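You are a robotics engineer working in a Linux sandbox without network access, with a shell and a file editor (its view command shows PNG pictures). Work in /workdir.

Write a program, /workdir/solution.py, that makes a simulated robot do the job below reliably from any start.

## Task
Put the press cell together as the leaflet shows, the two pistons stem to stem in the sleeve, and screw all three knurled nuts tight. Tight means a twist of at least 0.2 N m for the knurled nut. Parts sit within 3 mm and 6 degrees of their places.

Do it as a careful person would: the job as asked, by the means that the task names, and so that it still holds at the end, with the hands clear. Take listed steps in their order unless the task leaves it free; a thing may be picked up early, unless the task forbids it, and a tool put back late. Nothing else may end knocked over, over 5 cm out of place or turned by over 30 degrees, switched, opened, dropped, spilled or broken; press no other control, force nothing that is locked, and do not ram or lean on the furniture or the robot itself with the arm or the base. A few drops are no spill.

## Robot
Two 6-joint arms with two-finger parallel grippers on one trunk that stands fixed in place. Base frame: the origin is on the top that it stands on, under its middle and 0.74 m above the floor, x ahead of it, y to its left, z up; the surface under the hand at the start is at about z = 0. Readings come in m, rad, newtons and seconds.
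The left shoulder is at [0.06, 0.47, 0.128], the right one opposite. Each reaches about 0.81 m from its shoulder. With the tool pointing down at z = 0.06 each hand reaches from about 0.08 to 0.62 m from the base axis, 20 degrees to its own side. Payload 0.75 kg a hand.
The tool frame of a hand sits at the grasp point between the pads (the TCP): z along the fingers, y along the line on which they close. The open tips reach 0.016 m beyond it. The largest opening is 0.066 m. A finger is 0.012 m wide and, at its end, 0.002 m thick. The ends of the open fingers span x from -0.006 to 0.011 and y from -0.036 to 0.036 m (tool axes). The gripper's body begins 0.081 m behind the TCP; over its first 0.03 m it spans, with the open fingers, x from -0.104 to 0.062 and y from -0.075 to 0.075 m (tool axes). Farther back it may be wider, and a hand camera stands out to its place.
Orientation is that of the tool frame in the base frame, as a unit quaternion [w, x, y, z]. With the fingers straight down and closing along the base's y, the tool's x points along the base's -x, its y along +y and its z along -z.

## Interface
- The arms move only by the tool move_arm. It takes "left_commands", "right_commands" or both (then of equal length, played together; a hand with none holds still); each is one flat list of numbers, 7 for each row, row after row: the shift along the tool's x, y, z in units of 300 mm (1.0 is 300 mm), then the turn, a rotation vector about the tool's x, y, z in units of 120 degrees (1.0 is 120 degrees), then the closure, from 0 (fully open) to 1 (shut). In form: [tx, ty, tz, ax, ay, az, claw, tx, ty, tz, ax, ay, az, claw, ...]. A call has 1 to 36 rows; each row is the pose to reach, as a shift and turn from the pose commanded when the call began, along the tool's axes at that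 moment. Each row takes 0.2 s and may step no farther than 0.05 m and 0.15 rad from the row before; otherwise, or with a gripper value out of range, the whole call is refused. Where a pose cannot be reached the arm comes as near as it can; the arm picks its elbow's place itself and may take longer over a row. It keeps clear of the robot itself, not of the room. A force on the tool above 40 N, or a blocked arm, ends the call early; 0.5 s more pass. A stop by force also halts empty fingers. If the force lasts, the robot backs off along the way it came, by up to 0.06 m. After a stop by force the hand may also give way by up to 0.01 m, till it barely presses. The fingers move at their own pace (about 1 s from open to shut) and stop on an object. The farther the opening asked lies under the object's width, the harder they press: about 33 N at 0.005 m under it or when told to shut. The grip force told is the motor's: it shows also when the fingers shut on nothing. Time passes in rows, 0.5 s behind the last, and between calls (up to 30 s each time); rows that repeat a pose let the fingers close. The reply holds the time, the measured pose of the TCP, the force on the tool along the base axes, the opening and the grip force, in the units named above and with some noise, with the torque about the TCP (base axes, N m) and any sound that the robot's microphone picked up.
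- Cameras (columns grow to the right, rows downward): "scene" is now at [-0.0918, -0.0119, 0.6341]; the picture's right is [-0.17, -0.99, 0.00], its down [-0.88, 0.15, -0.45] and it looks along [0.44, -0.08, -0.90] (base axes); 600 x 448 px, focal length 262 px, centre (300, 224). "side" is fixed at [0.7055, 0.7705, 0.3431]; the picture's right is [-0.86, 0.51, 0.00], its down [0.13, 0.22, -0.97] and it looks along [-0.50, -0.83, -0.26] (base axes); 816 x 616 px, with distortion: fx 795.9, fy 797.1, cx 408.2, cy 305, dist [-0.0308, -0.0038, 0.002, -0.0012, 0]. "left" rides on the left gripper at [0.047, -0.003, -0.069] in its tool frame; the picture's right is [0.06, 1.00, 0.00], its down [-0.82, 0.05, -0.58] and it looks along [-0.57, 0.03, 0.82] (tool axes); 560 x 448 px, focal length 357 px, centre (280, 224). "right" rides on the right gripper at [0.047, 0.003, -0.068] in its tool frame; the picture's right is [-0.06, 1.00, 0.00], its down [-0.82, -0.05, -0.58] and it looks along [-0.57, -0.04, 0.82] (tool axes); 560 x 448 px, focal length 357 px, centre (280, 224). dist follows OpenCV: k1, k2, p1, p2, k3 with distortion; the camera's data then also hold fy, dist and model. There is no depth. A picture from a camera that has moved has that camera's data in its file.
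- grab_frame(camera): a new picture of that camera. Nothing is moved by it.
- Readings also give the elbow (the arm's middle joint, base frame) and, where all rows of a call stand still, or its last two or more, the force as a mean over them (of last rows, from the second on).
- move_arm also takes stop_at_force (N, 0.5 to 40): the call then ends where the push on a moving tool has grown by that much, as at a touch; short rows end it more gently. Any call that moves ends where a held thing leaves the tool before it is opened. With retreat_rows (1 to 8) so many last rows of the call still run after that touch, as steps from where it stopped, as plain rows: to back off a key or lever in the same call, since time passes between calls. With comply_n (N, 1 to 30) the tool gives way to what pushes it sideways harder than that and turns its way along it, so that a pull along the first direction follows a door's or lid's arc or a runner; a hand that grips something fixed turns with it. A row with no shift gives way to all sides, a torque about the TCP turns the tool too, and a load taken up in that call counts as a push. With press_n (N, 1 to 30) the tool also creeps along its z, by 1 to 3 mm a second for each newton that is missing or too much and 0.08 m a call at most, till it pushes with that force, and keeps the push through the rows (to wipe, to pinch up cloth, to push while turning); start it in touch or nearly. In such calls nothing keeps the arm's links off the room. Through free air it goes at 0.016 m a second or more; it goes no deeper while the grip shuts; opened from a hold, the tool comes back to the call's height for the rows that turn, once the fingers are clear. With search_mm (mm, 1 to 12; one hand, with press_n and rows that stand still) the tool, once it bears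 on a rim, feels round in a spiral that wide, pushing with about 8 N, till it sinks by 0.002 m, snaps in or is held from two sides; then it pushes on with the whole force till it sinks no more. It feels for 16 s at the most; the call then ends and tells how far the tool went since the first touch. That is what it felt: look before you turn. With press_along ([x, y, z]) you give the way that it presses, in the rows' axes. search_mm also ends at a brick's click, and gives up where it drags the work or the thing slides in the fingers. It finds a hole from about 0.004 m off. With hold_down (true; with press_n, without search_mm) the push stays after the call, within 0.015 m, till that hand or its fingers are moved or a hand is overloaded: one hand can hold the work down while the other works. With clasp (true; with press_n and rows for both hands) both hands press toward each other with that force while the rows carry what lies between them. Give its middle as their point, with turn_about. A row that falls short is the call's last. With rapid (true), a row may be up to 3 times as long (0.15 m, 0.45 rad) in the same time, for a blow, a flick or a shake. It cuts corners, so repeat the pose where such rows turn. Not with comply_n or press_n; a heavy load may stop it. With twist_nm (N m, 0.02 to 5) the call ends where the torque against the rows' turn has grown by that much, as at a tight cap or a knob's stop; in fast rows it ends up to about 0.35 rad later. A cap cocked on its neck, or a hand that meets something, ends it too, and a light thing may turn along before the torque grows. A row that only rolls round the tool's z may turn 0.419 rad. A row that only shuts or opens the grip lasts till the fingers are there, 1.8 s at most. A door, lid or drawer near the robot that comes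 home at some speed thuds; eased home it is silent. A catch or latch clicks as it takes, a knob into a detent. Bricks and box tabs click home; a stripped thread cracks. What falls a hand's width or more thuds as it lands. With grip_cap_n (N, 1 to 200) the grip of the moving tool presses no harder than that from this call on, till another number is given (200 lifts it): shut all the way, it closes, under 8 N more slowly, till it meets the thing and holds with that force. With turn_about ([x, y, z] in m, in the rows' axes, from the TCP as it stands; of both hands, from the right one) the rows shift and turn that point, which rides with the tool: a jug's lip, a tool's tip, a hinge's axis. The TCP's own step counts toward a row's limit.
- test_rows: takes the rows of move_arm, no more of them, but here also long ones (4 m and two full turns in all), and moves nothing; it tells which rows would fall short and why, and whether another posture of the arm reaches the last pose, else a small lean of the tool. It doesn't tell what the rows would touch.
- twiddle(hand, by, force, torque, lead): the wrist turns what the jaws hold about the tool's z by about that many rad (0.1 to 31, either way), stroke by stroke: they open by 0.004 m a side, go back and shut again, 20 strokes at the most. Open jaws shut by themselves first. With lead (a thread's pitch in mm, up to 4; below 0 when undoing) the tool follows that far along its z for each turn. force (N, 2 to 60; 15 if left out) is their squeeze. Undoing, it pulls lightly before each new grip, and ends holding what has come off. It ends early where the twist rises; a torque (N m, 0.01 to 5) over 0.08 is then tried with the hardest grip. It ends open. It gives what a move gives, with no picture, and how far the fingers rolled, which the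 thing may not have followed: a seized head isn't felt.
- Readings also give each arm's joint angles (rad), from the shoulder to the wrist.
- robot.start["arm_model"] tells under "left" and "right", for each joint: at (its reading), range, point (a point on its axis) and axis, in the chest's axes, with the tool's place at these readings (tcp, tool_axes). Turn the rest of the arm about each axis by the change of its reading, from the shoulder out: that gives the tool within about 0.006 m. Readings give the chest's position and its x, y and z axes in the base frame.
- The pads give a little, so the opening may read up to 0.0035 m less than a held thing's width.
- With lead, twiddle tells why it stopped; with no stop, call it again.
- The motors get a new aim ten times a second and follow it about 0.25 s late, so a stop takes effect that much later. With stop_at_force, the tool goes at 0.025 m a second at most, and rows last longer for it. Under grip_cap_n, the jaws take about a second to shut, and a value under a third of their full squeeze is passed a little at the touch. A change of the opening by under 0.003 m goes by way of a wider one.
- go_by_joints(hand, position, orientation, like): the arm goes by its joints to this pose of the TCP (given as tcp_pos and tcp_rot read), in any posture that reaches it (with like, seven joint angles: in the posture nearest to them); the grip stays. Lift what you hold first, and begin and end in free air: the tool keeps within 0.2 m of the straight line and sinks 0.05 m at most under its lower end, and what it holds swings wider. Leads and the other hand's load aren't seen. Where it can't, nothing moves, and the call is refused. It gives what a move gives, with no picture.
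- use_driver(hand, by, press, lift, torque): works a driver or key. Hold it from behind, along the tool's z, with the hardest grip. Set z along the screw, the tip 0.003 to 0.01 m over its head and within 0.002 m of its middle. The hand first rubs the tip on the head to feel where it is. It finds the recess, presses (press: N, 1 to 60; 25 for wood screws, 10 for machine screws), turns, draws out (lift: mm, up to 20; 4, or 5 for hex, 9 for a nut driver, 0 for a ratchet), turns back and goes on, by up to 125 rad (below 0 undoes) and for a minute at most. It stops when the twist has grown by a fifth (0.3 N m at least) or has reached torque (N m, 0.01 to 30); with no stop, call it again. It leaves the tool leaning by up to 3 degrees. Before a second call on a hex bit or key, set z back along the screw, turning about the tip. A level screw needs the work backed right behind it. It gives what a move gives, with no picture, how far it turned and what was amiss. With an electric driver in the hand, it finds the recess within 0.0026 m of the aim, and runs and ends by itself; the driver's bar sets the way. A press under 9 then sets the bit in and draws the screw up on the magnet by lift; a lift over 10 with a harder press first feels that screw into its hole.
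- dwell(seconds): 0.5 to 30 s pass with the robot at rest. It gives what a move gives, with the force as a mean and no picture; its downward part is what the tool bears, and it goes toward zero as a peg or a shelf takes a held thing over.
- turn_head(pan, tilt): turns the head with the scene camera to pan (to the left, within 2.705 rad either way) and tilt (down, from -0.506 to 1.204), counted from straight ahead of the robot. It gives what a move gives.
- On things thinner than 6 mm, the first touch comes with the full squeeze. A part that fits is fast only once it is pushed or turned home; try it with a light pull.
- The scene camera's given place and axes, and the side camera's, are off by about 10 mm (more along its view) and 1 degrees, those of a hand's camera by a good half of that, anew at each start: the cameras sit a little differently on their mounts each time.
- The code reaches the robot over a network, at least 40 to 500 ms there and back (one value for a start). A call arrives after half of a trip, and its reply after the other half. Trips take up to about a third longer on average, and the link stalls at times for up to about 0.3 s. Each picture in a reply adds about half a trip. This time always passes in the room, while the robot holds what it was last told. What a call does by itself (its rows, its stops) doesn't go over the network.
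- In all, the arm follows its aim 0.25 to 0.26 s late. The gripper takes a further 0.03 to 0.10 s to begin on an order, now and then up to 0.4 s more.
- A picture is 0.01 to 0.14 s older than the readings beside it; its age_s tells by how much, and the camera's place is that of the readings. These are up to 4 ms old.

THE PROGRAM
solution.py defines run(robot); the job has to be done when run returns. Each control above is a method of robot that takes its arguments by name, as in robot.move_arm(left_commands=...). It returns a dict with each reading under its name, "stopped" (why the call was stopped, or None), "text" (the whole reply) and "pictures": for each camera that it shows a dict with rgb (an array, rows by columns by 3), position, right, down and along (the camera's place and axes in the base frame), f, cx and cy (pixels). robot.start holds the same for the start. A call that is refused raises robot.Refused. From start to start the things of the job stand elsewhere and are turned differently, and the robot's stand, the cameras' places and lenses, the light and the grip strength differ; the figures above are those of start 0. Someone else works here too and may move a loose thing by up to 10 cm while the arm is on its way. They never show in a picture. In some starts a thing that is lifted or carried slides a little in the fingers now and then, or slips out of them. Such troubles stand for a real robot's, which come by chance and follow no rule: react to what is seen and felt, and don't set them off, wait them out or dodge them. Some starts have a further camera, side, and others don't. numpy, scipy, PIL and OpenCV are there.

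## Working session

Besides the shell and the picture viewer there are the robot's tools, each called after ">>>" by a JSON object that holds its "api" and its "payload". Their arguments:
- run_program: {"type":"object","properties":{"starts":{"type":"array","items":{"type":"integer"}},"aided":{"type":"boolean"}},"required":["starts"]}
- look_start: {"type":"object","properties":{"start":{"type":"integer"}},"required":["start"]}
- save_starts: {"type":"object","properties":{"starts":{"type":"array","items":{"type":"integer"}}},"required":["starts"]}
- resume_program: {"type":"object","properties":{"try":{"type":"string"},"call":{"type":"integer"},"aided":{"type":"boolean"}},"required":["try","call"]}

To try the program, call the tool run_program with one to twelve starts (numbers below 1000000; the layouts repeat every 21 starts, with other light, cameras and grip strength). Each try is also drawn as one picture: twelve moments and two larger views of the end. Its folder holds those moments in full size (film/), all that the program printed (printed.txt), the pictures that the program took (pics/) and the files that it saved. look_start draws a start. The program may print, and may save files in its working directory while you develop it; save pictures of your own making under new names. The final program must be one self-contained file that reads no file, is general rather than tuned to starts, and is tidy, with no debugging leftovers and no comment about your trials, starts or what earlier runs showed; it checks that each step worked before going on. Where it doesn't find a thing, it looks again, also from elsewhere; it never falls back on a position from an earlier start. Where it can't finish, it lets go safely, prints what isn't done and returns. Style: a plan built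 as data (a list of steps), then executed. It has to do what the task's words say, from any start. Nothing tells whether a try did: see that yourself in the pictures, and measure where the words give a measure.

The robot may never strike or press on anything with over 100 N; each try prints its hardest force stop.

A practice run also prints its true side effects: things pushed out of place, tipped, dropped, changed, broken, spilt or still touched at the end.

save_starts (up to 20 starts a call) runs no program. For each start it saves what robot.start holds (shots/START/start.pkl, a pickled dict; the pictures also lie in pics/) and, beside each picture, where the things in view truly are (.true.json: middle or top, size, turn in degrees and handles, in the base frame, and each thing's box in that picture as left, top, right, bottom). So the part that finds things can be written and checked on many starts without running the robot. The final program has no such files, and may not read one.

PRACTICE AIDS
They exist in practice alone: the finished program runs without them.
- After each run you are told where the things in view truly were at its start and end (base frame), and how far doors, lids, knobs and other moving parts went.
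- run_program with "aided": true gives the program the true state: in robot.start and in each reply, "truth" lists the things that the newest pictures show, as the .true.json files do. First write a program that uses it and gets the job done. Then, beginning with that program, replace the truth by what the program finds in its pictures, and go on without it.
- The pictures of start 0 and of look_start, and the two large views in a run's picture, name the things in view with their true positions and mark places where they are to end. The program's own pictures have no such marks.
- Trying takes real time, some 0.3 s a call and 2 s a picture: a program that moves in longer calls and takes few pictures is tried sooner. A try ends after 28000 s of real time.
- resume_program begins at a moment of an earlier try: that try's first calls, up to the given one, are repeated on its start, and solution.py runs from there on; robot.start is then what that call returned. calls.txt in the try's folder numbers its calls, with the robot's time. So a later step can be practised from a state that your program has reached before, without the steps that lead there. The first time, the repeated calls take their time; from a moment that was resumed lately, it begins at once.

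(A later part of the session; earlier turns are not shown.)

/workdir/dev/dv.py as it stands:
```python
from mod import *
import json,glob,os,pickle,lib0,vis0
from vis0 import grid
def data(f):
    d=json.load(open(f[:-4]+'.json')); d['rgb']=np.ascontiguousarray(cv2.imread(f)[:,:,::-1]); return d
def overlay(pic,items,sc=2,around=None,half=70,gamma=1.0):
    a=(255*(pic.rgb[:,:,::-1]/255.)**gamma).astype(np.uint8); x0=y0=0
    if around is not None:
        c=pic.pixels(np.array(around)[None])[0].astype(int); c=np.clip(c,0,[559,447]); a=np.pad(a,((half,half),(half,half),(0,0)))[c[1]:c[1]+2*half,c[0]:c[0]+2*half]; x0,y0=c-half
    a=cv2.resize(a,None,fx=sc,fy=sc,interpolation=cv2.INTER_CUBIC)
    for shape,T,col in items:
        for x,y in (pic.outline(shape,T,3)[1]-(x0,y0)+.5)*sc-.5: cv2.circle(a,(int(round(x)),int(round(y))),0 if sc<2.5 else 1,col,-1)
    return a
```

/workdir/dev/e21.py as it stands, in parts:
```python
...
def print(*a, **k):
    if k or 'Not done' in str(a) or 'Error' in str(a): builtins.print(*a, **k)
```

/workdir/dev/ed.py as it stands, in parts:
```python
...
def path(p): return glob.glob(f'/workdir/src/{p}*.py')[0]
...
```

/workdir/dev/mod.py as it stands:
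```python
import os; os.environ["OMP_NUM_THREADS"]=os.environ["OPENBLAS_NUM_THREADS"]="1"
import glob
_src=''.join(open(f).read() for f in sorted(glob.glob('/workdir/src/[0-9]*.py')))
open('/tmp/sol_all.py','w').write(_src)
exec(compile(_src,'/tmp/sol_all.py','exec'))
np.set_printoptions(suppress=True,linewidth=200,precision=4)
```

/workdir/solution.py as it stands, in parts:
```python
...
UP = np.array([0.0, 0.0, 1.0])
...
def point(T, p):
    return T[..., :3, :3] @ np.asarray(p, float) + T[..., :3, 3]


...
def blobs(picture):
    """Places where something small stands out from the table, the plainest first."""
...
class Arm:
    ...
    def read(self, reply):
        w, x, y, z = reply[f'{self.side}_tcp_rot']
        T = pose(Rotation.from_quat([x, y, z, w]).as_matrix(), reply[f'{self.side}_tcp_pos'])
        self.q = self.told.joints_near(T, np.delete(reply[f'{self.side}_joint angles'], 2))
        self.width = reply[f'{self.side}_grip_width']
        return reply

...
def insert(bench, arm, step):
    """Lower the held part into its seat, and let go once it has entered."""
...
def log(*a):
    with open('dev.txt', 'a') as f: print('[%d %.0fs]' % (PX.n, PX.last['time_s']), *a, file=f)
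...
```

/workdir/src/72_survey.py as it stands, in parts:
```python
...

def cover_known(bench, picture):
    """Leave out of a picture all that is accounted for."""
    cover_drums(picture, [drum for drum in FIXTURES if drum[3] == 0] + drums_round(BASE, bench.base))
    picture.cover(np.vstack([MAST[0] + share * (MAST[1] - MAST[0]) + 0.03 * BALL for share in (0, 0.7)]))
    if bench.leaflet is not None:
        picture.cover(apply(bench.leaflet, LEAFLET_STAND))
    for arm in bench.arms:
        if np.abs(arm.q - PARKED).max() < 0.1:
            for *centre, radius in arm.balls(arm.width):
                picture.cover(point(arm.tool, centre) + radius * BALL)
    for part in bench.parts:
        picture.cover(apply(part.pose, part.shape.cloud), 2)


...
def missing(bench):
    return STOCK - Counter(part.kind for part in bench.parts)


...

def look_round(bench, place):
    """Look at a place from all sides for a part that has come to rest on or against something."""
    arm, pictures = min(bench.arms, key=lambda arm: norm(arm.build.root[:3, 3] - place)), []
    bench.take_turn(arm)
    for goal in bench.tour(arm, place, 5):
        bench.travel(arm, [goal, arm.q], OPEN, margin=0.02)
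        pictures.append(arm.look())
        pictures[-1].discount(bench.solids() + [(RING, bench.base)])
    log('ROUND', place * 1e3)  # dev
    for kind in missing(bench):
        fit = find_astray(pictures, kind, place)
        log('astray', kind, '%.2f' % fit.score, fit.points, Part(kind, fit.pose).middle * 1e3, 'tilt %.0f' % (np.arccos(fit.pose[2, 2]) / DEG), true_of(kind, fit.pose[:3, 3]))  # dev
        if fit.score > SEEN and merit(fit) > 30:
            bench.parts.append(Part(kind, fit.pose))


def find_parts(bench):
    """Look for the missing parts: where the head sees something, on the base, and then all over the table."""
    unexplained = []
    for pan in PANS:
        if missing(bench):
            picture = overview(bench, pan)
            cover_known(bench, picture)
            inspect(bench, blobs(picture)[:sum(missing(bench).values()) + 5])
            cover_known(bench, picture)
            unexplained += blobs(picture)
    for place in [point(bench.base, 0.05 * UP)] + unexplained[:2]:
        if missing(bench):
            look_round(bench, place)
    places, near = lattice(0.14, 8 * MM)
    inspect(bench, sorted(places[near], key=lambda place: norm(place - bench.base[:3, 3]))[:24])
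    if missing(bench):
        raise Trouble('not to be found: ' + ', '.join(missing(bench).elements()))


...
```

```bash
cd /workdir && cat src/85_screw.py src/90_plan.py; cat final.sh mk.sh res.sh; cat dev/lost.py dev/off.py
```

```text
# ---------------------------------------------------------------- screwing a nut on

LEAD = 1.25 * MM / (2 * np.pi)                  # how far a nut sinks for each rad
THREAD = 7.8 * MM                               # how far over its seat a nut takes the thread
SNUG = 0.12                                     # N m by which the twist grows when a nut meets the plate
TIGHT = 0.2                                     # N m
WRIST_FRICTION = 0.03                           # N m that the wrist's reading holds at the least


class Screwing(Seating):
    """A nut that is turned down its stud, stroke by stroke."""

    def __init__(self, bench, arm, step):
        super().__init__(bench, arm, step)
        self.height = np.clip(self.offset[2], 0, THREAD)        # how far the nut still has to go

    def reckon(self):
        """Count turns from where the hand is now."""
        turned = inv(self.bench.base @ self.seat) @ self.arm.tool @ self.arm.hold
        self.seat = self.seat @ pose(turn(2, heading(turned[:3, 0])))

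    def span(self, sign):
        """How far the hand can turn on (sign 1) or back (-1) about the stud."""
        room, spins, q = self.bench.room(self.arm), sign * np.arange(0, 6, 0.1), [self.arm.q]
        T = self.above(self.offset[2], spins)
        for tool in T:
            q.append(self.arm.build.joints_near(tool, q[-1]))
        free = turnable(room, self.above(0.0, spins), np.array(q[1:]), self.arm.grip)
        return spins[np.argmin([*free[3:], False]) + 2] if free[3] else 0.0

    def spin(self, angle, start, end, swivel, **options):
        """Turn about the stud, going from one height to another."""
        shares = np.linspace(0, 1, int(abs(angle) / swivel) + 2)[1:]
        goals = [self.above(start + (end - start) * share, angle * share) for share in shares]
        reply = self.arm.glide(*goals, stride=0.1, swivel=0.44, rapid=True, **options)
        self.reckon()
        return reply

    def stroke(self, angle, swivel):
        """Turn the nut on with a light push; whether it came up against something."""
        height = self.offset[2] - 2 * MM
        stopped = self.spin(angle, height, height - LEAD * angle, swivel, twist_nm=SNUG)['stopped']
        self.height = max(0.0, self.height - LEAD * angle)
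        log('stroke %.1f' % angle, 'h %.1f' % (self.height * 1e3), self.offset * 1e3, 'w %.1f' % (self.arm.width * 1e3))  # dev
        return bool(stopped)

    def start(self):
        """Set the nut on its stud and turn it; whether it then withstands a light pull."""
        self.arm.glide(self.above(self.entry + 8 * MM))
        self.spin(self.span(-1), self.entry + 8 * MM, self.entry + 5 * MM, 0.35)
        self.line_up()
        if self.lower(self.entry - 6 * MM, 2 * MM) > THREAD + 0.7 * MM:
            self.wiggle(self.entry - 6 * MM)
        self.height = THREAD
        self.stroke(self.span(1), 0.2)
        before = self.offset[2]
        self.arm.glide(shifted(self.arm.tool, 4.5 * MM * UP), stride=1.6 * MM)
        log('pull %.1f' % ((self.offset[2] - before) * 1e3), self.offset * 1e3)  # dev
        self.part.threaded = self.offset[2] < before + 2.7 * MM
        return self.part.threaded

    def turn_back(self, most):
        self.arm.ease()
        self.arm.fingers(self.arm.grip.width + 10 * MM)
        self.arm.hold = self.arm.grip.hold
        self.reckon()
        self.spin(max(-most, self.span(-1)), self.height, self.height, 0.35)

    def regrip(self, most):
        """Open, turn back, and close on the middle of the nut."""
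        arm = self.arm
        self.turn_back(most)
        self.part.pose = shifted(self.bench.base @ self.seat, self.height * UP)
        check_base(self.bench, arm.look())
        arm.settle(self.above(self.height), point(arm.hold, self.nose), (0.6 * MM, 1.2 * MM), tries=2)
        arm.fingers(0.0)
        log('regrip', self.offset * 1e3, 'w %.1f' % (arm.width * 1e3), true_of('nut', self.part.middle))  # dev
        check_grip(arm)

    def run_down(self):
        """Turn the nut in long strokes until it comes up against the plate."""
        for _ in range(50):
            self.regrip(2 * np.pi)
            angle = self.span(1)
            if self.stroke(angle, 0.35 if self.height - LEAD * angle > 0.5 * MM else 0.14):
                return
        raise Trouble('the nut turns and turns without coming to a stop')

    def twists(self, angle):
        """Turn on in small steps; the twist that the wrist reads after each."""
        for spin in np.arange(0.1, min(angle, max(0.1, self.span(1))) + 0.05, 0.1):
            q = self.arm.build.joints_near(self.above(self.height - 2 * MM, spin), self.arm.q)
            moment = self.arm.play([self.arm.order(q)])[f'{self.arm.side}_moment']
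            yield -self.arm.tool[:3, 2] @ moment

    def tighten(self):
        """Pull the nut up, a little at a time since the fingers slip; the twist that was reached twice."""
        self.turn_back(0.8)
        friction = max(WRIST_FRICTION, np.median(list(self.twists(0.4))))       # felt with open fingers
        felt, base = [0.0, 0.0], self.bench.base
        log('friction %.3f' % friction)  # dev
        for _ in range(8):
            self.regrip(0.8)
            if abs(to_six(inv(base) @ self.bench.base)[5]) > 8 * DEG:       # the whole cell turns along
                break
            for twist in self.twists(0.6):
                felt.append(twist - friction)
                log('twist %.2f' % felt[-1])  # dev
                if sorted(felt)[-2] > 1.15 * TIGHT:
                    return sorted(felt)[-2]
            if max(felt) < SNUG / 2:
                self.run_down()
        return sorted(felt)[-2]


def screw(bench, arm, step):
    """Start the held nut on its stud, run it down and pull it tight."""
    nut = Screwing(bench, arm, step)
    if not nut.part.threaded:
        nut.arrive()
        if not any(nut.start() for _ in range(4)):
            raise Trouble('the nut does not take the thread')
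    nut.run_down()
    nut.part.twist = nut.tighten()
    let_go(arm, SPARE / 2)
    arm.rise()
    log('TIGHT %.2f' % nut.part.twist)  # dev


# ---------------------------------------------------------------- the plan

# seat: the part's pose on the base; entry: how far above that it meets its counterpart
Step = namedtuple('Step', 'name kind seat entry action')
TRIES = 8


def at_height(z, xy=(0, 0)):
    return pose(p=np.array([*xy, z]) * MM)


PLAN = [
    Step('lower cup, open side up, in the ring', 'cup', at_height(14), 3 * MM, insert),
    Step('lower piston, stem up, in the cup', 'piston', at_height(22), 4 * MM, insert),
    Step('sleeve over the stem', 'sleeve', at_height(36), 22 * MM, insert),
    Step('jacket over the sleeve', 'jacket', at_height(36), 40 * MM, insert),
    Step('upper piston, stem down, in the sleeve', 'piston', at_height(58) @ upside_down('piston'), 18 * MM, insert),
    Step('upper cup, open side down, on the piston', 'cup', at_height(90) @ upside_down('cup'), 4 * MM, insert),
    Step('top plate over the three posts', 'plate', at_height(102.3), 22 * MM, insert),
] + [Step(f'nut {k + 1} screwed tight', 'nut', at_height(114.3, post), 10 * MM, screw)
     for k, post in enumerate(POSTS)]


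def carry_out(bench, step, failed):
    """Bring a part to its seat, by way of the table where need be, and check that it sits there.
    A move that goes wrong is left on the list of failed ones."""
    survey(bench)
    for _ in range(5):
        leg = first_leg(bench, step.kind, step.seat, failed)
        failed.append(leg)
        pick(bench, leg.arm, leg.part, leg.grip)
        if leg.rest is None:
            step.action(bench, leg.arm, step)
            return check_seated(bench, leg.arm, leg.part, step)
        put_down(bench, leg.arm, leg.rest)
        failed.pop()
    raise Trouble(f'the {step.kind} does not come to hand the right way round')


def set_aside(bench, arm):
    """Stand the held part on a free place of the table."""
    kind, grip = arm.part.kind, arm.grip._replace(hold=arm.hold)
    spots = sorted(bench.free_spots(kind), key=lambda spot: norm(spot - bench.base[:3, 3]))
    for tilt, spot in itertools.product(TILTS[kind][:3], spots):
        for bearing in np.arange(0, 360, 45) * DEG if tilt == 90 or kind == 'plate' else [0]:
            rest = resting(kind, spot, tilt, bearing)
            if best_reach(bench.room(arm), kind, rest, grip):
                return put_down(bench, arm, rest)
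    raise Trouble(f'there is no place to put the {kind} down')


def stand_back(bench):
    """Free and empty both hands, and park them."""
    for arm in bench.arms:
        if arm.part and arm.part.threaded:
            let_go(arm, SPARE / 2)
        elif arm.part and arm.width < 5 * MM:
            bench.lose(arm.part)
        arm.rise()
        if arm.part:
            arm.part.doubtful = True
            set_aside(bench, arm)
    bench.park(*bench.arms)
    bench.parts = [part for part in bench.parts if not part.doubtful]


def attempt(action, *args):
    """Whether an action goes through; if not, what happened is printed."""
    try:
        action(*args)
    except Trouble as trouble:
        print(f'  {trouble}')
        log('TROUBLE', trouble, [f.name for f in traceback.extract_tb(trouble.__traceback__)][1:])  # dev
        return False
    return True


def recover(bench):
    return any(attempt(stand_back, bench) for _ in range(3))


def achieve(bench, step):
    """Try a step until it has worked; whether it has."""
    failed = []
    for _ in range(TRIES):
        if attempt(carry_out, bench, step, failed):
            return True
        if not recover(bench):
            break
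        if bench.calibrated:
            attempt(follow_base, bench)
    return False


def run(robot):
    bench = Bench(robot)
    attempt(bench.clear_the_view)
    for number, step in enumerate(PLAN):
        print(step.name)
        if not achieve(bench, step):
            print('Not done: ' + '; '.join(left.name for left in PLAN[number:]))
            break
    recover(bench)
    for part in bench.parts:
        if part.threaded and part.twist < TIGHT:
            print(f'Not done: a nut is not tight, the fingers brought up only {part.twist:.2f} N m')
#!/bin/bash
cd /workdir; cat src/[0-9]*.py | grep -v '# dev$' > solution.py; python3 -m py_compile solution.py
#!/bin/bash
cd /workdir; cat src/[0-9]*.py dev/tail.py "$@" > solution.py; python3 -m py_compile solution.py
#!/bin/bash
# res.sh run call [upto]
cd /workdir; (cat dev/e20.py; echo "UPTO = ${3:-10}"; echo "def run(robot): harness(robot, lambda b: (recover(b) if ${4:-0} else 0, rest(b)), ('$1', $2))") > dev/e22.py; ./mk.sh dev/e22.py
from off import *
CASES=[('035_start66',95,'cup',(.285,.009,.02)),('035_start68',229,'jacket',(.123,-.068,.024)),('035_start78',208,'jacket',(.287,.036,.055)),('035_start81',274,'plate',(.239,-.016,.013))]
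if __name__=='__main__':
  ims=[]
  for name,n0,kind,at in CASES:
    r=Run(name); at=np.array(at); c=[]
    for n in sorted(r.F):
        if n0<n<n0+125 and 'scene' not in r.F[n]:
            p=r.pic(n); px=p.pixels(at[None])
            if p.shows(px)[0] and norm(at-p.camera[:3,3])<.25: c.append((norm(px[0]-(280,170)),n))
    print(name,[n for _,n in sorted(c)])
    for _,n in sorted(c)[:4]:
        a=overlay(r.pic(n),[],sc=1.2,around=at,half=110,gamma=.8); cv2.putText(a,str(n),(4,16),0,.6,(0,255,255)); ims.append(a)
  cv2.imwrite('/workdir/v/a.png',grid(ims,4))
from rv import *
import types,mod
mod.log=lambda *a:print(*a); mod.true_of=lambda *a:''; mod.six=six=lambda T:to_six(T)*np.r_[[1e3]*3,[1/DEG]*3]
np.set_printoptions(precision=2)
_t=open('/workdir/dev/tail.py').read(); exec(_t[_t.index('def restore'):_t.index('def from_truth')])
def bench_at(r,n):
    b=Bench.__new__(Bench); b.arms=[]; b.table=None; b.head_error=pose(); b.leaflet_margin=.01
    for s in SIDE: a=Arm.__new__(Arm); a.side=s; a.told=Build(s); a.calibration=Calibration(s,pose()); b.arms.append(a)
    restore(b,r.S[n]); return b
```

```bash
cd /workdir && cp -r src /tmp/src_lookround && cat dev/ed.py && python3 - <<'E'
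import sys; sys.path.insert(0,'dev')
import re
p='src/72_survey.py'; s=open(p).read()
a=s.index('def look_round'); b=s.index('def find_parts')
s=s[:a]+s[b:]
s=s.replace('''    """Look for the missing parts: where the head sees something, on the base, and then all over the table."""
    unexplained = []
''','''    """Look for the missing parts: where the head sees something, and then all over the table."""
''').replace('''            cover_known(bench, picture)
            unexplained += blobs(picture)
    for place in [point(bench.base, 0.05 * UP)] + unexplained[:2]:
        if missing(bench):
            look_round(bench, place)
''','')
open(p,'w').write(s)
E
./final.sh && wc solution.py && awk 'length>120' solution.py | wc -l; grep -n "log(\|true_of\|six(\b\|PX\|traceback" solution.py | grep -v "to_six\|from_six"; python3 -m pyflakes solution.py 2>&1 | head; diff /tmp/src_031/72_survey.py src/72_survey.py
```

```text
import glob
def path(p): return glob.glob(f'/workdir/src/{p}*.py')[0]
def sub(p,a,b,n=1):
    p=path(p); s=open(p).read(); assert a in s,(p,a); open(p,'w').write(s.replace(a,b,n))
def between(p,a,b,new):
    p=path(p); s=open(p).read(); i=s.index(a); j=s.index(b,i) if b else len(s); open(p,'w').write(s[:i]+new+s[j:])
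def add(p,new): open(path(p),'a').write(new)
  2051  12756 100427 solution.py
0
590:    red, green, blue = np.moveaxis(np.log(tone + 1.0), -1, 0)
865:    tone = np.log(cv2.remap(picture.tone, pixels.reshape(15, -1, 2)[shown], None, cv2.INTER_LINEAR).mean(2))
python3.13: No module named pyflakes
125c125
<     """Look for the missing parts: where the head sees something, and then with the hands all over the table."""
---
>     """Look for the missing parts: where the head sees something, and then all over the table."""
```

>>> {"api": "run_program", "payload": {"starts": [100,101]}}

```text
start 100: the program ran to its end; ended at 1173 s after 577 calls; force stops 0; side effects: none; picture: runs/036_start100/film.png
truly, at the start (base frame, m): press cell base middle [0.2, -0.106, 0.062], turned 160.0 degrees; insulating cup middle [0.244, 0.028, 0.006], turned -71.0 degrees; cell piston middle [0.19, 0.203, 0.018], turned 31.0 degrees; pellet sleeve middle [0.161, 0.005, 0.02], turned -86.0 degrees; steel jacket middle [0.121, 0.251, 0.015], turned 163.0 degrees; cell piston middle [0.171, -0.348, 0.018], turned 109.0 degrees; insulating cup middle [0.328, -0.192, 0.006], turned -29.0 degrees; three-armed top plate middle [0.435, -0.309, 0.006], turned 52.0 degrees; knurled nut middle [0.414, -0.151, 0.009], turned -89.0 degrees; knurled nut middle [0.216, -0.316, 0.009], turned 144.0 degrees; knurled nut middle [0.549, -0.366, 0.009], turned -49.0 degrees; leaflet middle [0.46, 0.117, 0.133], turned -45.0 degrees
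truly, at the end (base frame, m): press cell base middle [0.2, -0.108, 0.062], turned 159.0 degrees; insulating cup middle [0.2, -0.107, 0.02], turned -64.0 degrees; cell piston middle [0.2, -0.108, 0.076], turned -38.0 degrees; pellet sleeve middle [0.2, -0.108, 0.056], turned -95.0 degrees; steel jacket middle [0.2, -0.108, 0.051], turned 1.0 degrees; cell piston middle [0.2, -0.107, 0.04], turned -168.0 degrees; insulating cup middle [0.2, -0.108, 0.096], turned 51.0 degrees; three-armed top plate middle [0.193, -0.099, 0.108], turned 39.0 degrees; knurled nut middle [0.184, -0.149, 0.123], turned 89.0 degrees; knurled nut middle [0.172, -0.074, 0.123], turned -37.0 degrees; knurled nut middle [0.243, -0.101, 0.123], turned 148.0 degrees
lower cup, open side up, in the ring
lower piston, stem up, in the cup
sleeve over the stem
jacket over the sleeve
upper piston, stem down, in the sleeve
upper cup, open side down, on the piston
top plate over the three posts
nut 1 screwed tight
nut 2 screwed tight
nut 3 screwed tight

start 101: the program ran to its end; ended at 1568 s after 713 calls; force stops 0; side effects: none; picture: runs/036_start101/film.png
truly, at the start (base frame, m): press cell base middle [0.096, -0.139, 0.062], turned 89.0 degrees; insulating cup middle [0.145, -0.357, 0.006], turned 114.0 degrees; cell piston middle [0.121, -0.265, 0.018], turned -59.0 degrees; pellet sleeve middle [-0.023, -0.252, 0.02], turned 79.0 degrees; steel jacket middle [0.259, -0.189, 0.015], turned -129.0 degrees; cell piston middle [0.175, 0.159, 0.018], turned -151.0 degrees; insulating cup middle [0.302, -0.113, 0.006], turned 108.0 degrees; three-armed top plate middle [0.328, 0.148, 0.006], turned 168.0 degrees; knurled nut middle [0.16, 0.282, 0.009],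 turned 179.0 degrees; knurled nut middle [0.193, -0.074, 0.009], turned -165.0 degrees; knurled nut middle [0.38, -0.063, 0.009], turned -16.0 degrees
truly, at the end (base frame, m): press cell base middle [0.093, -0.142, 0.062], turned 90.0 degrees; insulating cup middle [0.093, -0.142, 0.02], turned 31.0 degrees; cell piston middle [0.093, -0.142, 0.04], turned 5.0 degrees; pellet sleeve middle [0.093, -0.142, 0.056], turned 31.0 degrees; steel jacket middle [0.093, -0.143, 0.051], turned -66.0 degrees; cell piston middle [0.093, -0.142, 0.076], turned 146.0 degrees; insulating cup middle [0.093, -0.141, 0.096], turned 116.0 degrees; three-armed top plate middle [0.098, -0.134, 0.108], turned -30.0 degrees; knurled nut middle [0.191, -0.294, 0.009], turned -90.0 degrees; knurled nut middle [0.115, -0.18, 0.123], turned -5.0 degrees; knurled nut middle [0.049, -0.142, 0.123], turned 179.0 degrees
lower cup, open side up, in the ring
lower piston, stem up, in the cup
sleeve over the stem
jacket over the sleeve
  the right arm was stopped in row 6 (right hand): the held thing left the tool; the commanded pose is now the measured one
upper piston, stem down, in the sleeve
upper cup, open side down, on the piston
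top plate over the three posts
nut 1 screwed tight
nut 2 screwed tight
nut 3 screwed tight
  the right arm was stopped in row 9 (right hand): the held thing left the tool; the commanded pose is now the measured one
  the nut is not in the fingers
  the right arm was stopped in row 1 (right hand): the held thing left the tool; the commanded pose is now the measured one
  the nut is not where it was seen last
  the nut is not where it was seen last
  the nut is not where it was seen last
  the nut cannot be gripped as planned
  the nut is not where it was seen last
  the nut does not take the thread
Not done: nut 3 screwed tight
```

View /workdir/runs/036_start101/film.png

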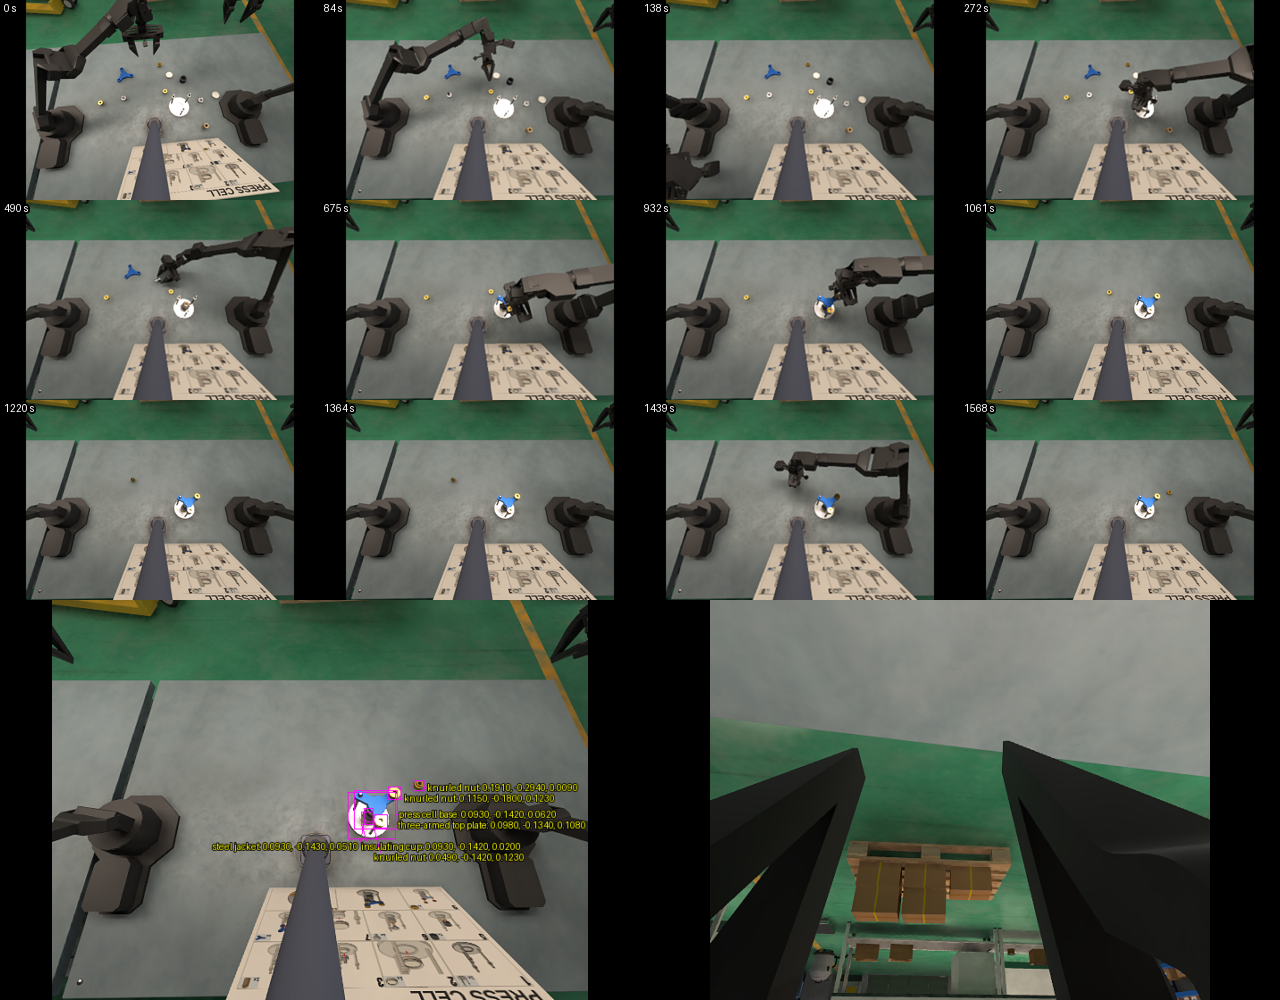

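```bash
cd /workdir && ls runs/036_start101 | head; ls runs/036_start101/pics | wc -l; grep -n "left the tool" runs/036_start101/calls.txt | cut -c1-200; sed -n '520,530p' runs/036_start101/calls.txt | cut -c1-250; cat dev/tail.py dev/e20.py; cat dev/rv.py
```

```text
calls.txt
film
film.png
pics
printed.txt
solution.py
386
520 1098.6 s grab_frame
521 1101.2 s move_arm
522 1102.7 s move_arm
523 1103.8 s move_arm
524 1104.8 s move_arm
525 1107.0 s move_arm
526 1114.4 s move_arm
527 1115.7 s go_by_joints
528 1119.4 s move_arm
529 1125.0 s move_arm
530 1125.2 s grab_frame


# ======================= dev harness
import json, pickle, time, traceback, os
np.set_printoptions(suppress=True, linewidth=200, precision=1)
KIND = {'insulating cup': 'cup', 'cell piston': 'piston', 'pellet sleeve': 'sleeve', 'steel jacket': 'jacket', 'three-armed top plate': 'plate', 'knurled nut': 'nut'}
class Proxy:
    def __init__(s, robot):
        s.r = robot; s.start = robot.start; s.Refused = robot.Refused; s.n = 0; s.f = open('log.jsonl', 'w'); s.truth = robot.start.get('truth'); s.last = robot.start; s.bench = None; s.states = {}
    def __getattr__(s, name):
        def call(**kw):
            if s.bench is not None: s.states[s.n] = dump(s.bench)
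            r = getattr(s.r, name)(**kw); s.n += 1
            if 'left_tcp_pos' in r: s.last = r
            if r.get('truth'): s.truth = r['truth']
            d = {k: v for k, v in r.items() if k not in ('pictures', 'arm_model') and (k != 'text' or name == 'twiddle' or len(kw) > 1 or r.get('stopped'))}
            d.update(n=s.n, call=name, kw={k: (len(v) // 7 if k.endswith('commands') else v) for k, v in kw.items()}, by=[f.name for f in traceback.extract_stack()[-7:-1]])
            s.f.write(json.dumps(d) + '\n'); s.f.flush()
            if r.get('stopped'): log(name, 'STOPPED', r['stopped'])
            return r
        return call
def dump(b):
    return dict(base=b.base, leaflet=b.leaflet, parts=[{k: v for k, v in vars(p).items() if k != 'shape'} for p in b.parts], extra={k: v for k, v in vars(b).items() if isinstance(v, (np.ndarray, float, int))},
                arms=[dict(told=a.calibration.told_mount, mount=a.calibration.mount, root=a.build.root, zeros=a.build.zeros, aim=a.aim, q=a.q, width=a.width, opening=a.opening, fh=a.free_height, hold=a.hold, grip=a.grip and tuple(a.grip), part=b.parts.index(a.part) if a.part else None) for a in b.arms])
def restore(b, s):
    vars(b).update(s['extra']); b.base, b.leaflet, b.parts = rigid(s['base']), s['leaflet'], []
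    for d in s['parts']: b.parts.append(Part(d['kind'], d['pose'])); vars(b.parts[-1]).update(d, pose=rigid(d['pose']))
    for a, d in zip(b.arms, s['arms']):
        c = a.calibration; c.told_mount, c.mount, c.build = d['told'], d['mount'], Build(a.side, d['root'], d['zeros'])
        a.free_height = d.get('fh', 0.0); a.grip = d.get('grip') and Grip(*d['grip'])
        a.aim, a.opening, a.hold, a.part, a.q, a.width = d['aim'], d['opening'], None if d['hold'] is None else rigid(d['hold']), None if d['part'] is None else b.parts[d['part']], d['q'], d['width']
def from_truth(b, th):
    b.leaflet = pose(turn(2, 89 * DEG), [-.17, -.043, 0]) @ pose(p=[0, -.0965, 0])
    for t in th:
        T = pose(turn(2, t.get('yaw', 0) * DEG), [*t['centre'][:2], 0])
        if t['name'] == 'press cell base': b.base = T
        elif t['name'] == 'leaflet': b.leaflet = T @ pose(p=[0, -.0965, 0])
        elif t['name'] in KIND:
            k = KIND[t['name']]
            if k == 'plate': T = T @ pose(p=[0, -.0102, 0])
            b.parts.append(Part(k, T @ upside_down(k) if t['tilt'] > 90 else T))
def hull(b): b.table = cv2.convexHull((np.array([p.middle[:2] for p in b.parts] + [b.base[:2, 3], (0, .47), (0, -.47), (.16, .47), (.16, -.47)]) / MM).astype(np.float32))
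def log(*a):
    with open('dev.txt', 'a') as f: print('[%d %.0fs]' % (PX.n, PX.last['time_s']), *a, file=f)
def true_of(kind, near):
    c = [t for t in PX.truth or [] if KIND.get(t['name'], t['name']) == kind]
    if not c: return None
    t = min(c, key=lambda t: norm(np.array(t['centre']) - near)); return np.array(t['centre']) * 1e3, t['tilt'], t.get('yaw')
def six(T): return to_six(T) * np.r_[[1e3] * 3, [1 / DEG] * 3]
def harness(robot, body, resume=None):
    global PX
    PX = Proxy(robot); b = PX.bench = Bench(PX)
    if resume: restore(b, pickle.load(open(f'/workdir/runs/{resume[0]}/states.pkl', 'rb'))[resume[1]]); PX.n += resume[1]
    try: body(b)
    except Exception: log(traceback.format_exc()); print(traceback.format_exc()[-600:])
    PX.states[PX.n] = dump(b); pickle.dump(PX.states, open('states.pkl', 'wb'))
UPTO = 10
def body(b):
    attempt(b.clear_the_view); rest(b)
def rest(b):
    for st in PLAN[sum(p.seated for p in b.parts):UPTO]:
        log('STEP', st.name, time.strftime('%H:%M:%S'))
        if not achieve(b, st): log('GAVE UP'); print('Not done', st.name); return
    recover(b); log('END', time.strftime('%H:%M:%S'))
def run(robot): harness(robot, body)
from dv import *
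KIND={'insulating cup':'cup','cell piston':'piston','pellet sleeve':'sleeve','steel jacket':'jacket','three-armed top plate':'plate','knurled nut':'nut'}
class Run:
    def __init__(s,name):
        s.dir=glob.glob(f'/workdir/runs/{name}*' if '_' not in name else f'/workdir/runs/{name}')[0]; s.S=pickle.load(open(s.dir+'/states.pkl','rb')); s.L={l['n']:l for l in map(json.loads,open(s.dir+'/log.jsonl'))}
        s.F={int(os.path.basename(f).split('_')[0]):f for f in glob.glob(s.dir+'/pics/*.png') if not os.path.basename(f).startswith('000')}
        ns=[l['n'] for l in map(json.loads,open(s.dir+'/log.jsonl')) if l['call']=='grab_frame']; s.F=dict(zip(ns[::-1],[s.F[k] for k in sorted(s.F)[::-1]]))
    def pic(s,n):
        f=s.F[n]; h=f.split('_')[-1][:-4]; p=Picture(data(f)); p.side=h
        if h=='scene': return p
        a=s.S[n]['arms'][h=='right']; q=a['q']; T=Build(h,a['root'],a['zeros']).tool(q); p.camera=T@a['mount']; p.tool=T; p.arm=a
        for fi in np.split(both_fingers(FINGER,a['width']),2): p.cover(apply(T,fi))
        return p
    def parts(s,n): return [(SHAPES[d['kind']],d['pose']) for d in s.S[n]['parts']]
if __name__=='__main__':
    import sys
    r=Run(sys.argv[1]); ims=[]; sc=float(os.environ.get('SC',1))
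    for n in map(int,sys.argv[2:]):
        p=r.pic(n); it=[(sh,T,(0,0,255)) for sh,T in r.parts(n) if point(inv(p.camera),T[:3,3])[2]>.03]+([(BASE,r.S[n]['base'],(0,255,0))] if r.S[n]['base'] is not None else [])
        a=overlay(p,[] if os.environ.get('RAW') else it,sc=sc,gamma=.8); cv2.putText(a,str(n),(4,16),0,.6,(0,255,255)); ims.append(a)
    cv2.imwrite('/workdir/v/a.png',grid(ims,int(os.environ.get('COLS',min(len(ims),max(1,int(3/sc)))))))
```

```bash
cd /workdir && cat dev/dv.py; ls runs/036_start101/pics/*.png | tail -62 | xargs -n1 basename | tr '\n' ' '; echo; grep grab_frame runs/036_start101/calls.txt | tail -62 | awk '{printf "%s@%d ", $1, $2}'; python3 - <<'E'
import cv2,glob,numpy as np
fs=[f for f in sorted(glob.glob('/workdir/runs/036_start101/pics/*.png'))[-62:] if 'scene' not in f]
ims=[]
for f in fs:
    a=cv2.resize(cv2.imread(f),None,fx=.42,fy=.42,interpolation=cv2.INTER_AREA); cv2.putText(a,f.split('/')[-1][:5],(4,16),0,.5,(0,255,255)); ims.append(a)
while len(ims)%8: ims.append(0*ims[0])
cv2.imwrite('/workdir/v/a.png',np.vstack([np.hstack(ims[i:i+8]) for i in range(0,len(ims),8)]))
E
```

```text
from mod import *
import json,glob,os,pickle,lib0,vis0
from vis0 import grid
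def data(f):
    d=json.load(open(f[:-4]+'.json')); d['rgb']=np.ascontiguousarray(cv2.imread(f)[:,:,::-1]); return d
def overlay(pic,items,sc=2,around=None,half=70,gamma=1.0):
    a=(255*(pic.rgb[:,:,::-1]/255.)**gamma).astype(np.uint8); x0=y0=0
    if around is not None:
        c=pic.pixels(np.array(around)[None])[0].astype(int); c=np.clip(c,0,[559,447]); a=np.pad(a,((half,half),(half,half),(0,0)))[c[1]:c[1]+2*half,c[0]:c[0]+2*half]; x0,y0=c-half
    a=cv2.resize(a,None,fx=sc,fy=sc,interpolation=cv2.INTER_CUBIC)
    for shape,T,col in items:
        for x,y in (pic.outline(shape,T,3)[1]-(x0,y0)+.5)*sc-.5: cv2.circle(a,(int(round(x)),int(round(y))),0 if sc<2.5 else 1,col,-1)
    return a
547_right.png 552_scene.png 554_scene.png 556_left.png 558_left.png 560_left.png 565_left.png 568_left.png 572_left.png 583_right.png 585_right.png 588_right.png 595_scene.png 597_scene.png 599_left.png 601_left.png 603_left.png 608_left.png 612_scene.png 614_scene.png 616_left.png 618_left.png 620_left.png 625_left.png 629_scene.png 631_scene.png 633_left.png 635_left.png 637_left.png 642_left.png 646_scene.png 648_scene.png 650_left.png 652_left.png 654_left.png 656_left.png 658_left.png 660_left.png 663_scene.png 665_left.png 668_right.png 671_scene.png 673_left.png 676_scene.png 678_scene.png 680_left.png 682_left.png 686_left.png 691_left.png 694_left.png 698_left.png 707_right.png 709_right.png 714_right.png 718_right.png 720_right.png 723_right.png 733_right.png 740_right.png 750_right.png 760_right.png 768_scene.png 
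495@1049 500@1058 502@1061 504@1065 506@1076 508@1079 513@1086 516@1090 520@1098 530@1125 532@1129 535@1134 542@1146 544@1149 546@1153 548@1163 550@1166 555@1174 559@1181 561@1184 563@1188 565@1201 567@1204 572@1212 576@1220 578@1222 580@1226 582@1240 584@1244 589@1251 593@1260 595@1263 597@1267 599@1277 601@1285 603@1290 605@1298 607@1304 610@1316 612@1320 615@1338 618@1346 620@1357 623@1364 625@1366 627@1370 629@1380 633@1388 638@1395 641@1398 645@1407 654@1427 656@1430 661@1437 664@1441 666@1445 669@1452 679@1479 686@1502 695@1527 705@1553 713@1567 
```

View /workdir/v/a.png

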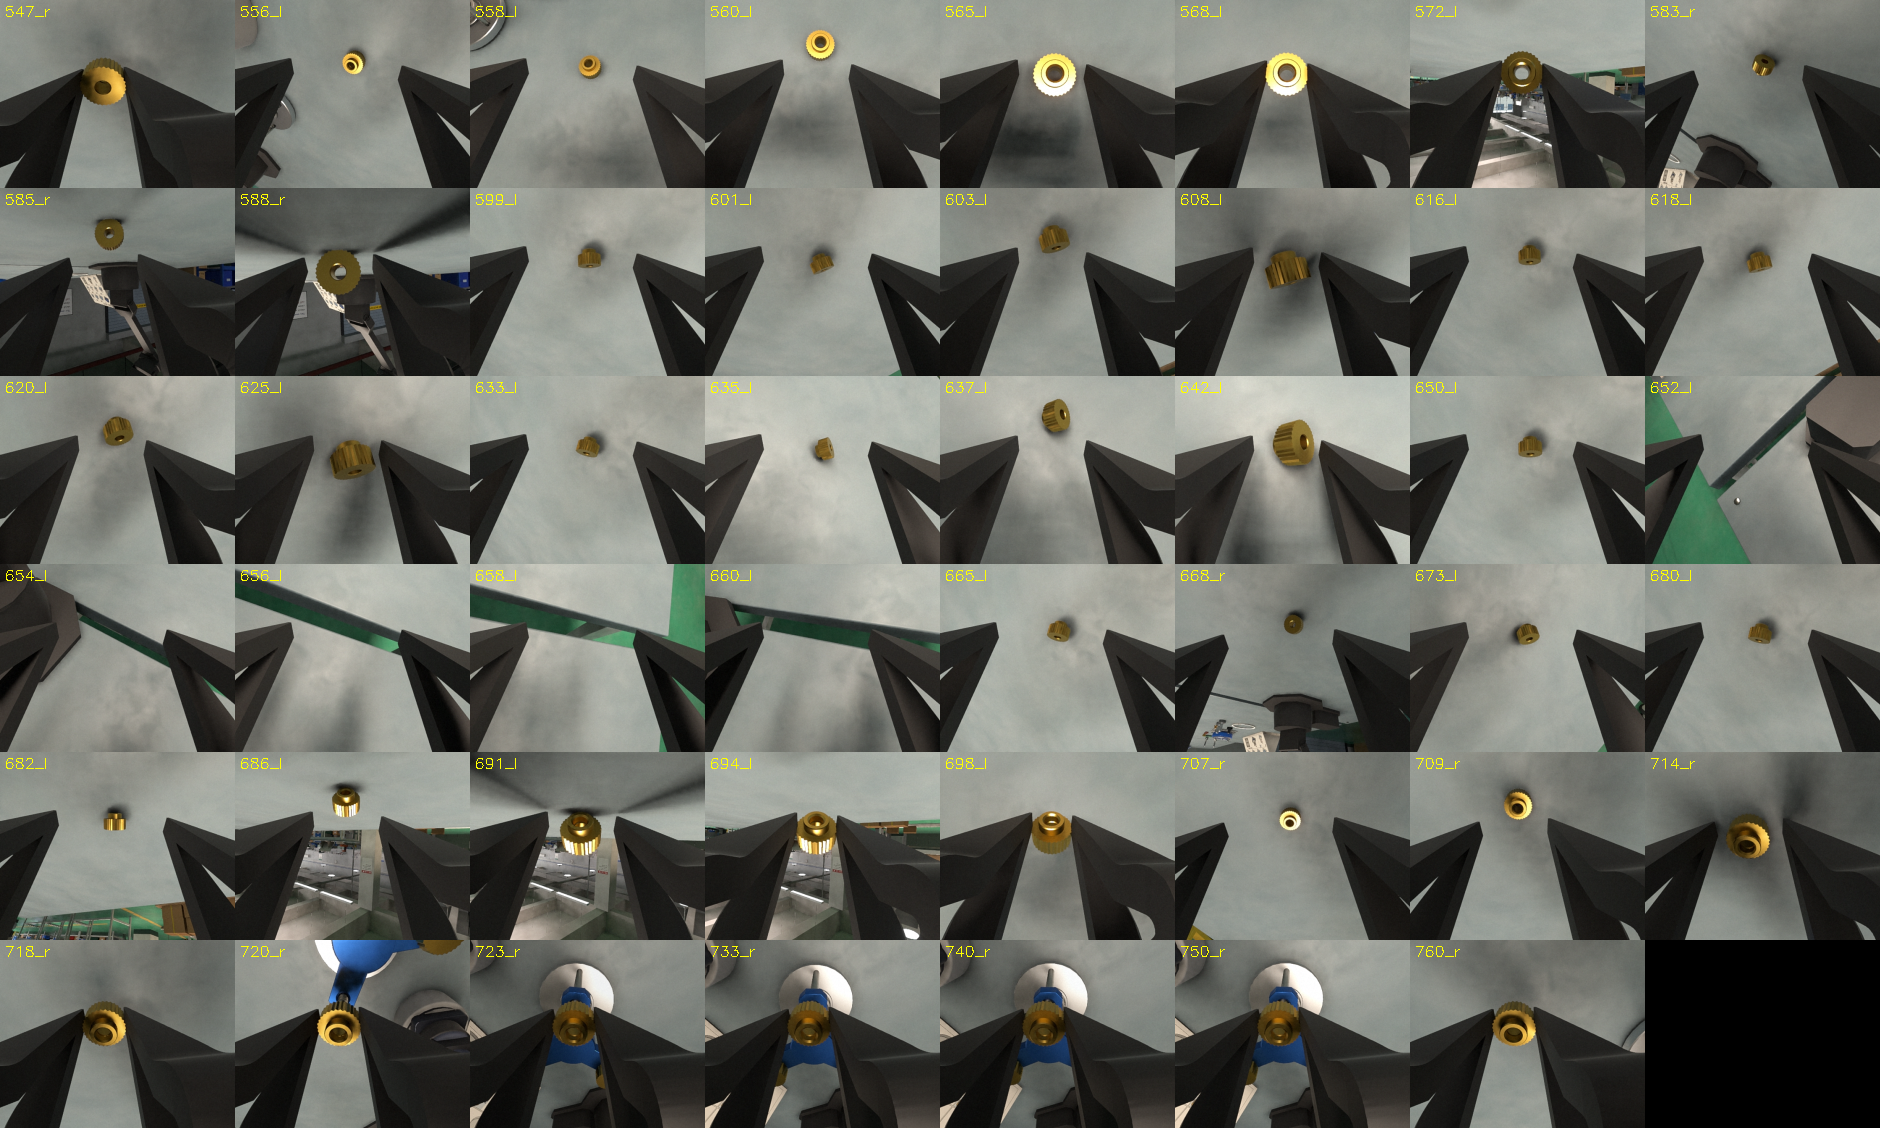

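```bash
cd /workdir && cp solution.py /tmp/solution_clean_036.py && (cat dev/e20.py; echo "UPTO = 1") > dev/e23.py && ./mk.sh dev/e23.py && python3 - <<'E'
import json,glob
for l in map(json.loads,open('/workdir/runs/034_start64/log.jsonl')):
    if l.get('truth'):
        t=[t for t in l['truth'] if 60<t.get('tilt',0)<120]
        if t: print(t); break
E
cat dev/e21.py; cat dev/mod.py | head -5; ls -la dev/mod.py
```

```text
[{'name': 'knurled nut', 'centre': [0.313, 0.111, 0.013], 'size': [0.025, 0.025, 0.018], 'yaw': 30.0, 'tilt': 90, 'foot_top_z': [-0.004, 0.03]}]
UPTO = 10
def body(b):
    attempt(b.clear_the_view); rest(b)
def rest(b):
    for st in PLAN[sum(p.seated for p in b.parts):UPTO]:
        log('STEP', st.name, time.strftime('%H:%M:%S'))
        if not achieve(b, st): log('GAVE UP'); print('Not done', st.name); return
    recover(b); log('END', time.strftime('%H:%M:%S'))
def run(robot): harness(robot, body)
import random
_play = Arm.play; DONE = set()
def play(self, postures, opening=None, **options):
    names = [f.name for f in traceback.extract_stack()]; k = sum(p.seated for p in PX.bench.parts)
    if 'bring' in names and 'set_aside' not in names and k not in DONE and len(postures) > 8:
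        DONE.add(k); R = random.Random(int(PX.start['left_tcp_pos'][0] * 1e4) * 100 + int(PX.start['right_tcp_pos'][1] * 1e4) * 7 + k)
        if R.random() < .5:
            cut = R.randint(2, len(postures) - 6)
            _play(self, postures[:cut]); _play(self, postures[cut:cut + 2], min(OPEN, self.width + .012)); _play(self, postures[cut + 1:cut + 2], 0.0)
            log('INJECT', self.part.kind, cut, len(postures), self.tool[:3, 3] * 1e3, 'from base %.0f' % (norm(self.tool[:2, 3] - PX.bench.base[:2, 3]) * 1e3))
            raise Trouble('x')
    return _play(self, postures, opening, **options)
Arm.play = play
import builtins
def print(*a, **k):
    if k or 'Not done' in str(a) or 'Error' in str(a): builtins.print(*a, **k)
import os; os.environ["OMP_NUM_THREADS"]=os.environ["OPENBLAS_NUM_THREADS"]="1"
import glob
_src=''.join(open(f).read() for f in sorted(glob.glob('/workdir/src/[0-9]*.py')))
open('/tmp/sol_all.py','w').write(_src)
exec(compile(_src,'/tmp/sol_all.py','exec'))
-rw-r--r-- 1 agent agent 320 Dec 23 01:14 dev/mod.py
```

>>> {"api": "run_program", "payload": {"starts": [101], "aided": true}}

```text
start 101: the program ran to its end; ended at 301 s after 112 calls; force stops 0; side effects: none; picture: runs/037_start101/film.png
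truly, at the start (base frame, m): press cell base middle [0.096, -0.139, 0.062], turned 89.0 degrees; insulating cup middle [0.145, -0.357, 0.006], turned 114.0 degrees; cell piston middle [0.121, -0.265, 0.018], turned -59.0 degrees; pellet sleeve middle [-0.023, -0.252, 0.02], turned 79.0 degrees; steel jacket middle [0.259, -0.189, 0.015], turned -129.0 degrees; cell piston middle [0.175, 0.159, 0.018], turned -151.0 degrees; insulating cup middle [0.302, -0.113, 0.006], turned 108.0 degrees; three-armed top plate middle [0.328, 0.148, 0.006], turned 168.0 degrees; knurled nut middle [0.16, 0.282, 0.009], turned 179.0 degrees; knurled nut middle [0.193, -0.074, 0.009], turned -165.0 degrees; knurled nut middle [0.38, -0.063, 0.009], turned -16.0 degrees
truly, at the end (base frame, m): press cell base middle [0.096, -0.139, 0.062], turned 89.0 degrees; insulating cup middle [0.096, -0.139, 0.02], turned 29.0 degrees; cell piston middle [0.121, -0.265, 0.018], turned -59.0 degrees; pellet sleeve middle [-0.023, -0.252, 0.02], turned 79.0 degrees; steel jacket middle [0.259, -0.189, 0.015], turned -129.0 degrees; cell piston middle [0.208, 0.233, 0.018], turned -145.0 degrees; insulating cup middle [0.302, -0.113, 0.006], turned 108.0 degrees; three-armed top plate middle [0.328, 0.148, 0.006], turned 168.0 degrees; knurled nut middle [0.16, 0.282, 0.009], turned 179.0 degrees; knurled nut middle [0.193, -0.074, 0.009], turned -165.0 degrees; knurled nut middle [0.38, -0.063, 0.009], turned -16.0 degrees
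```

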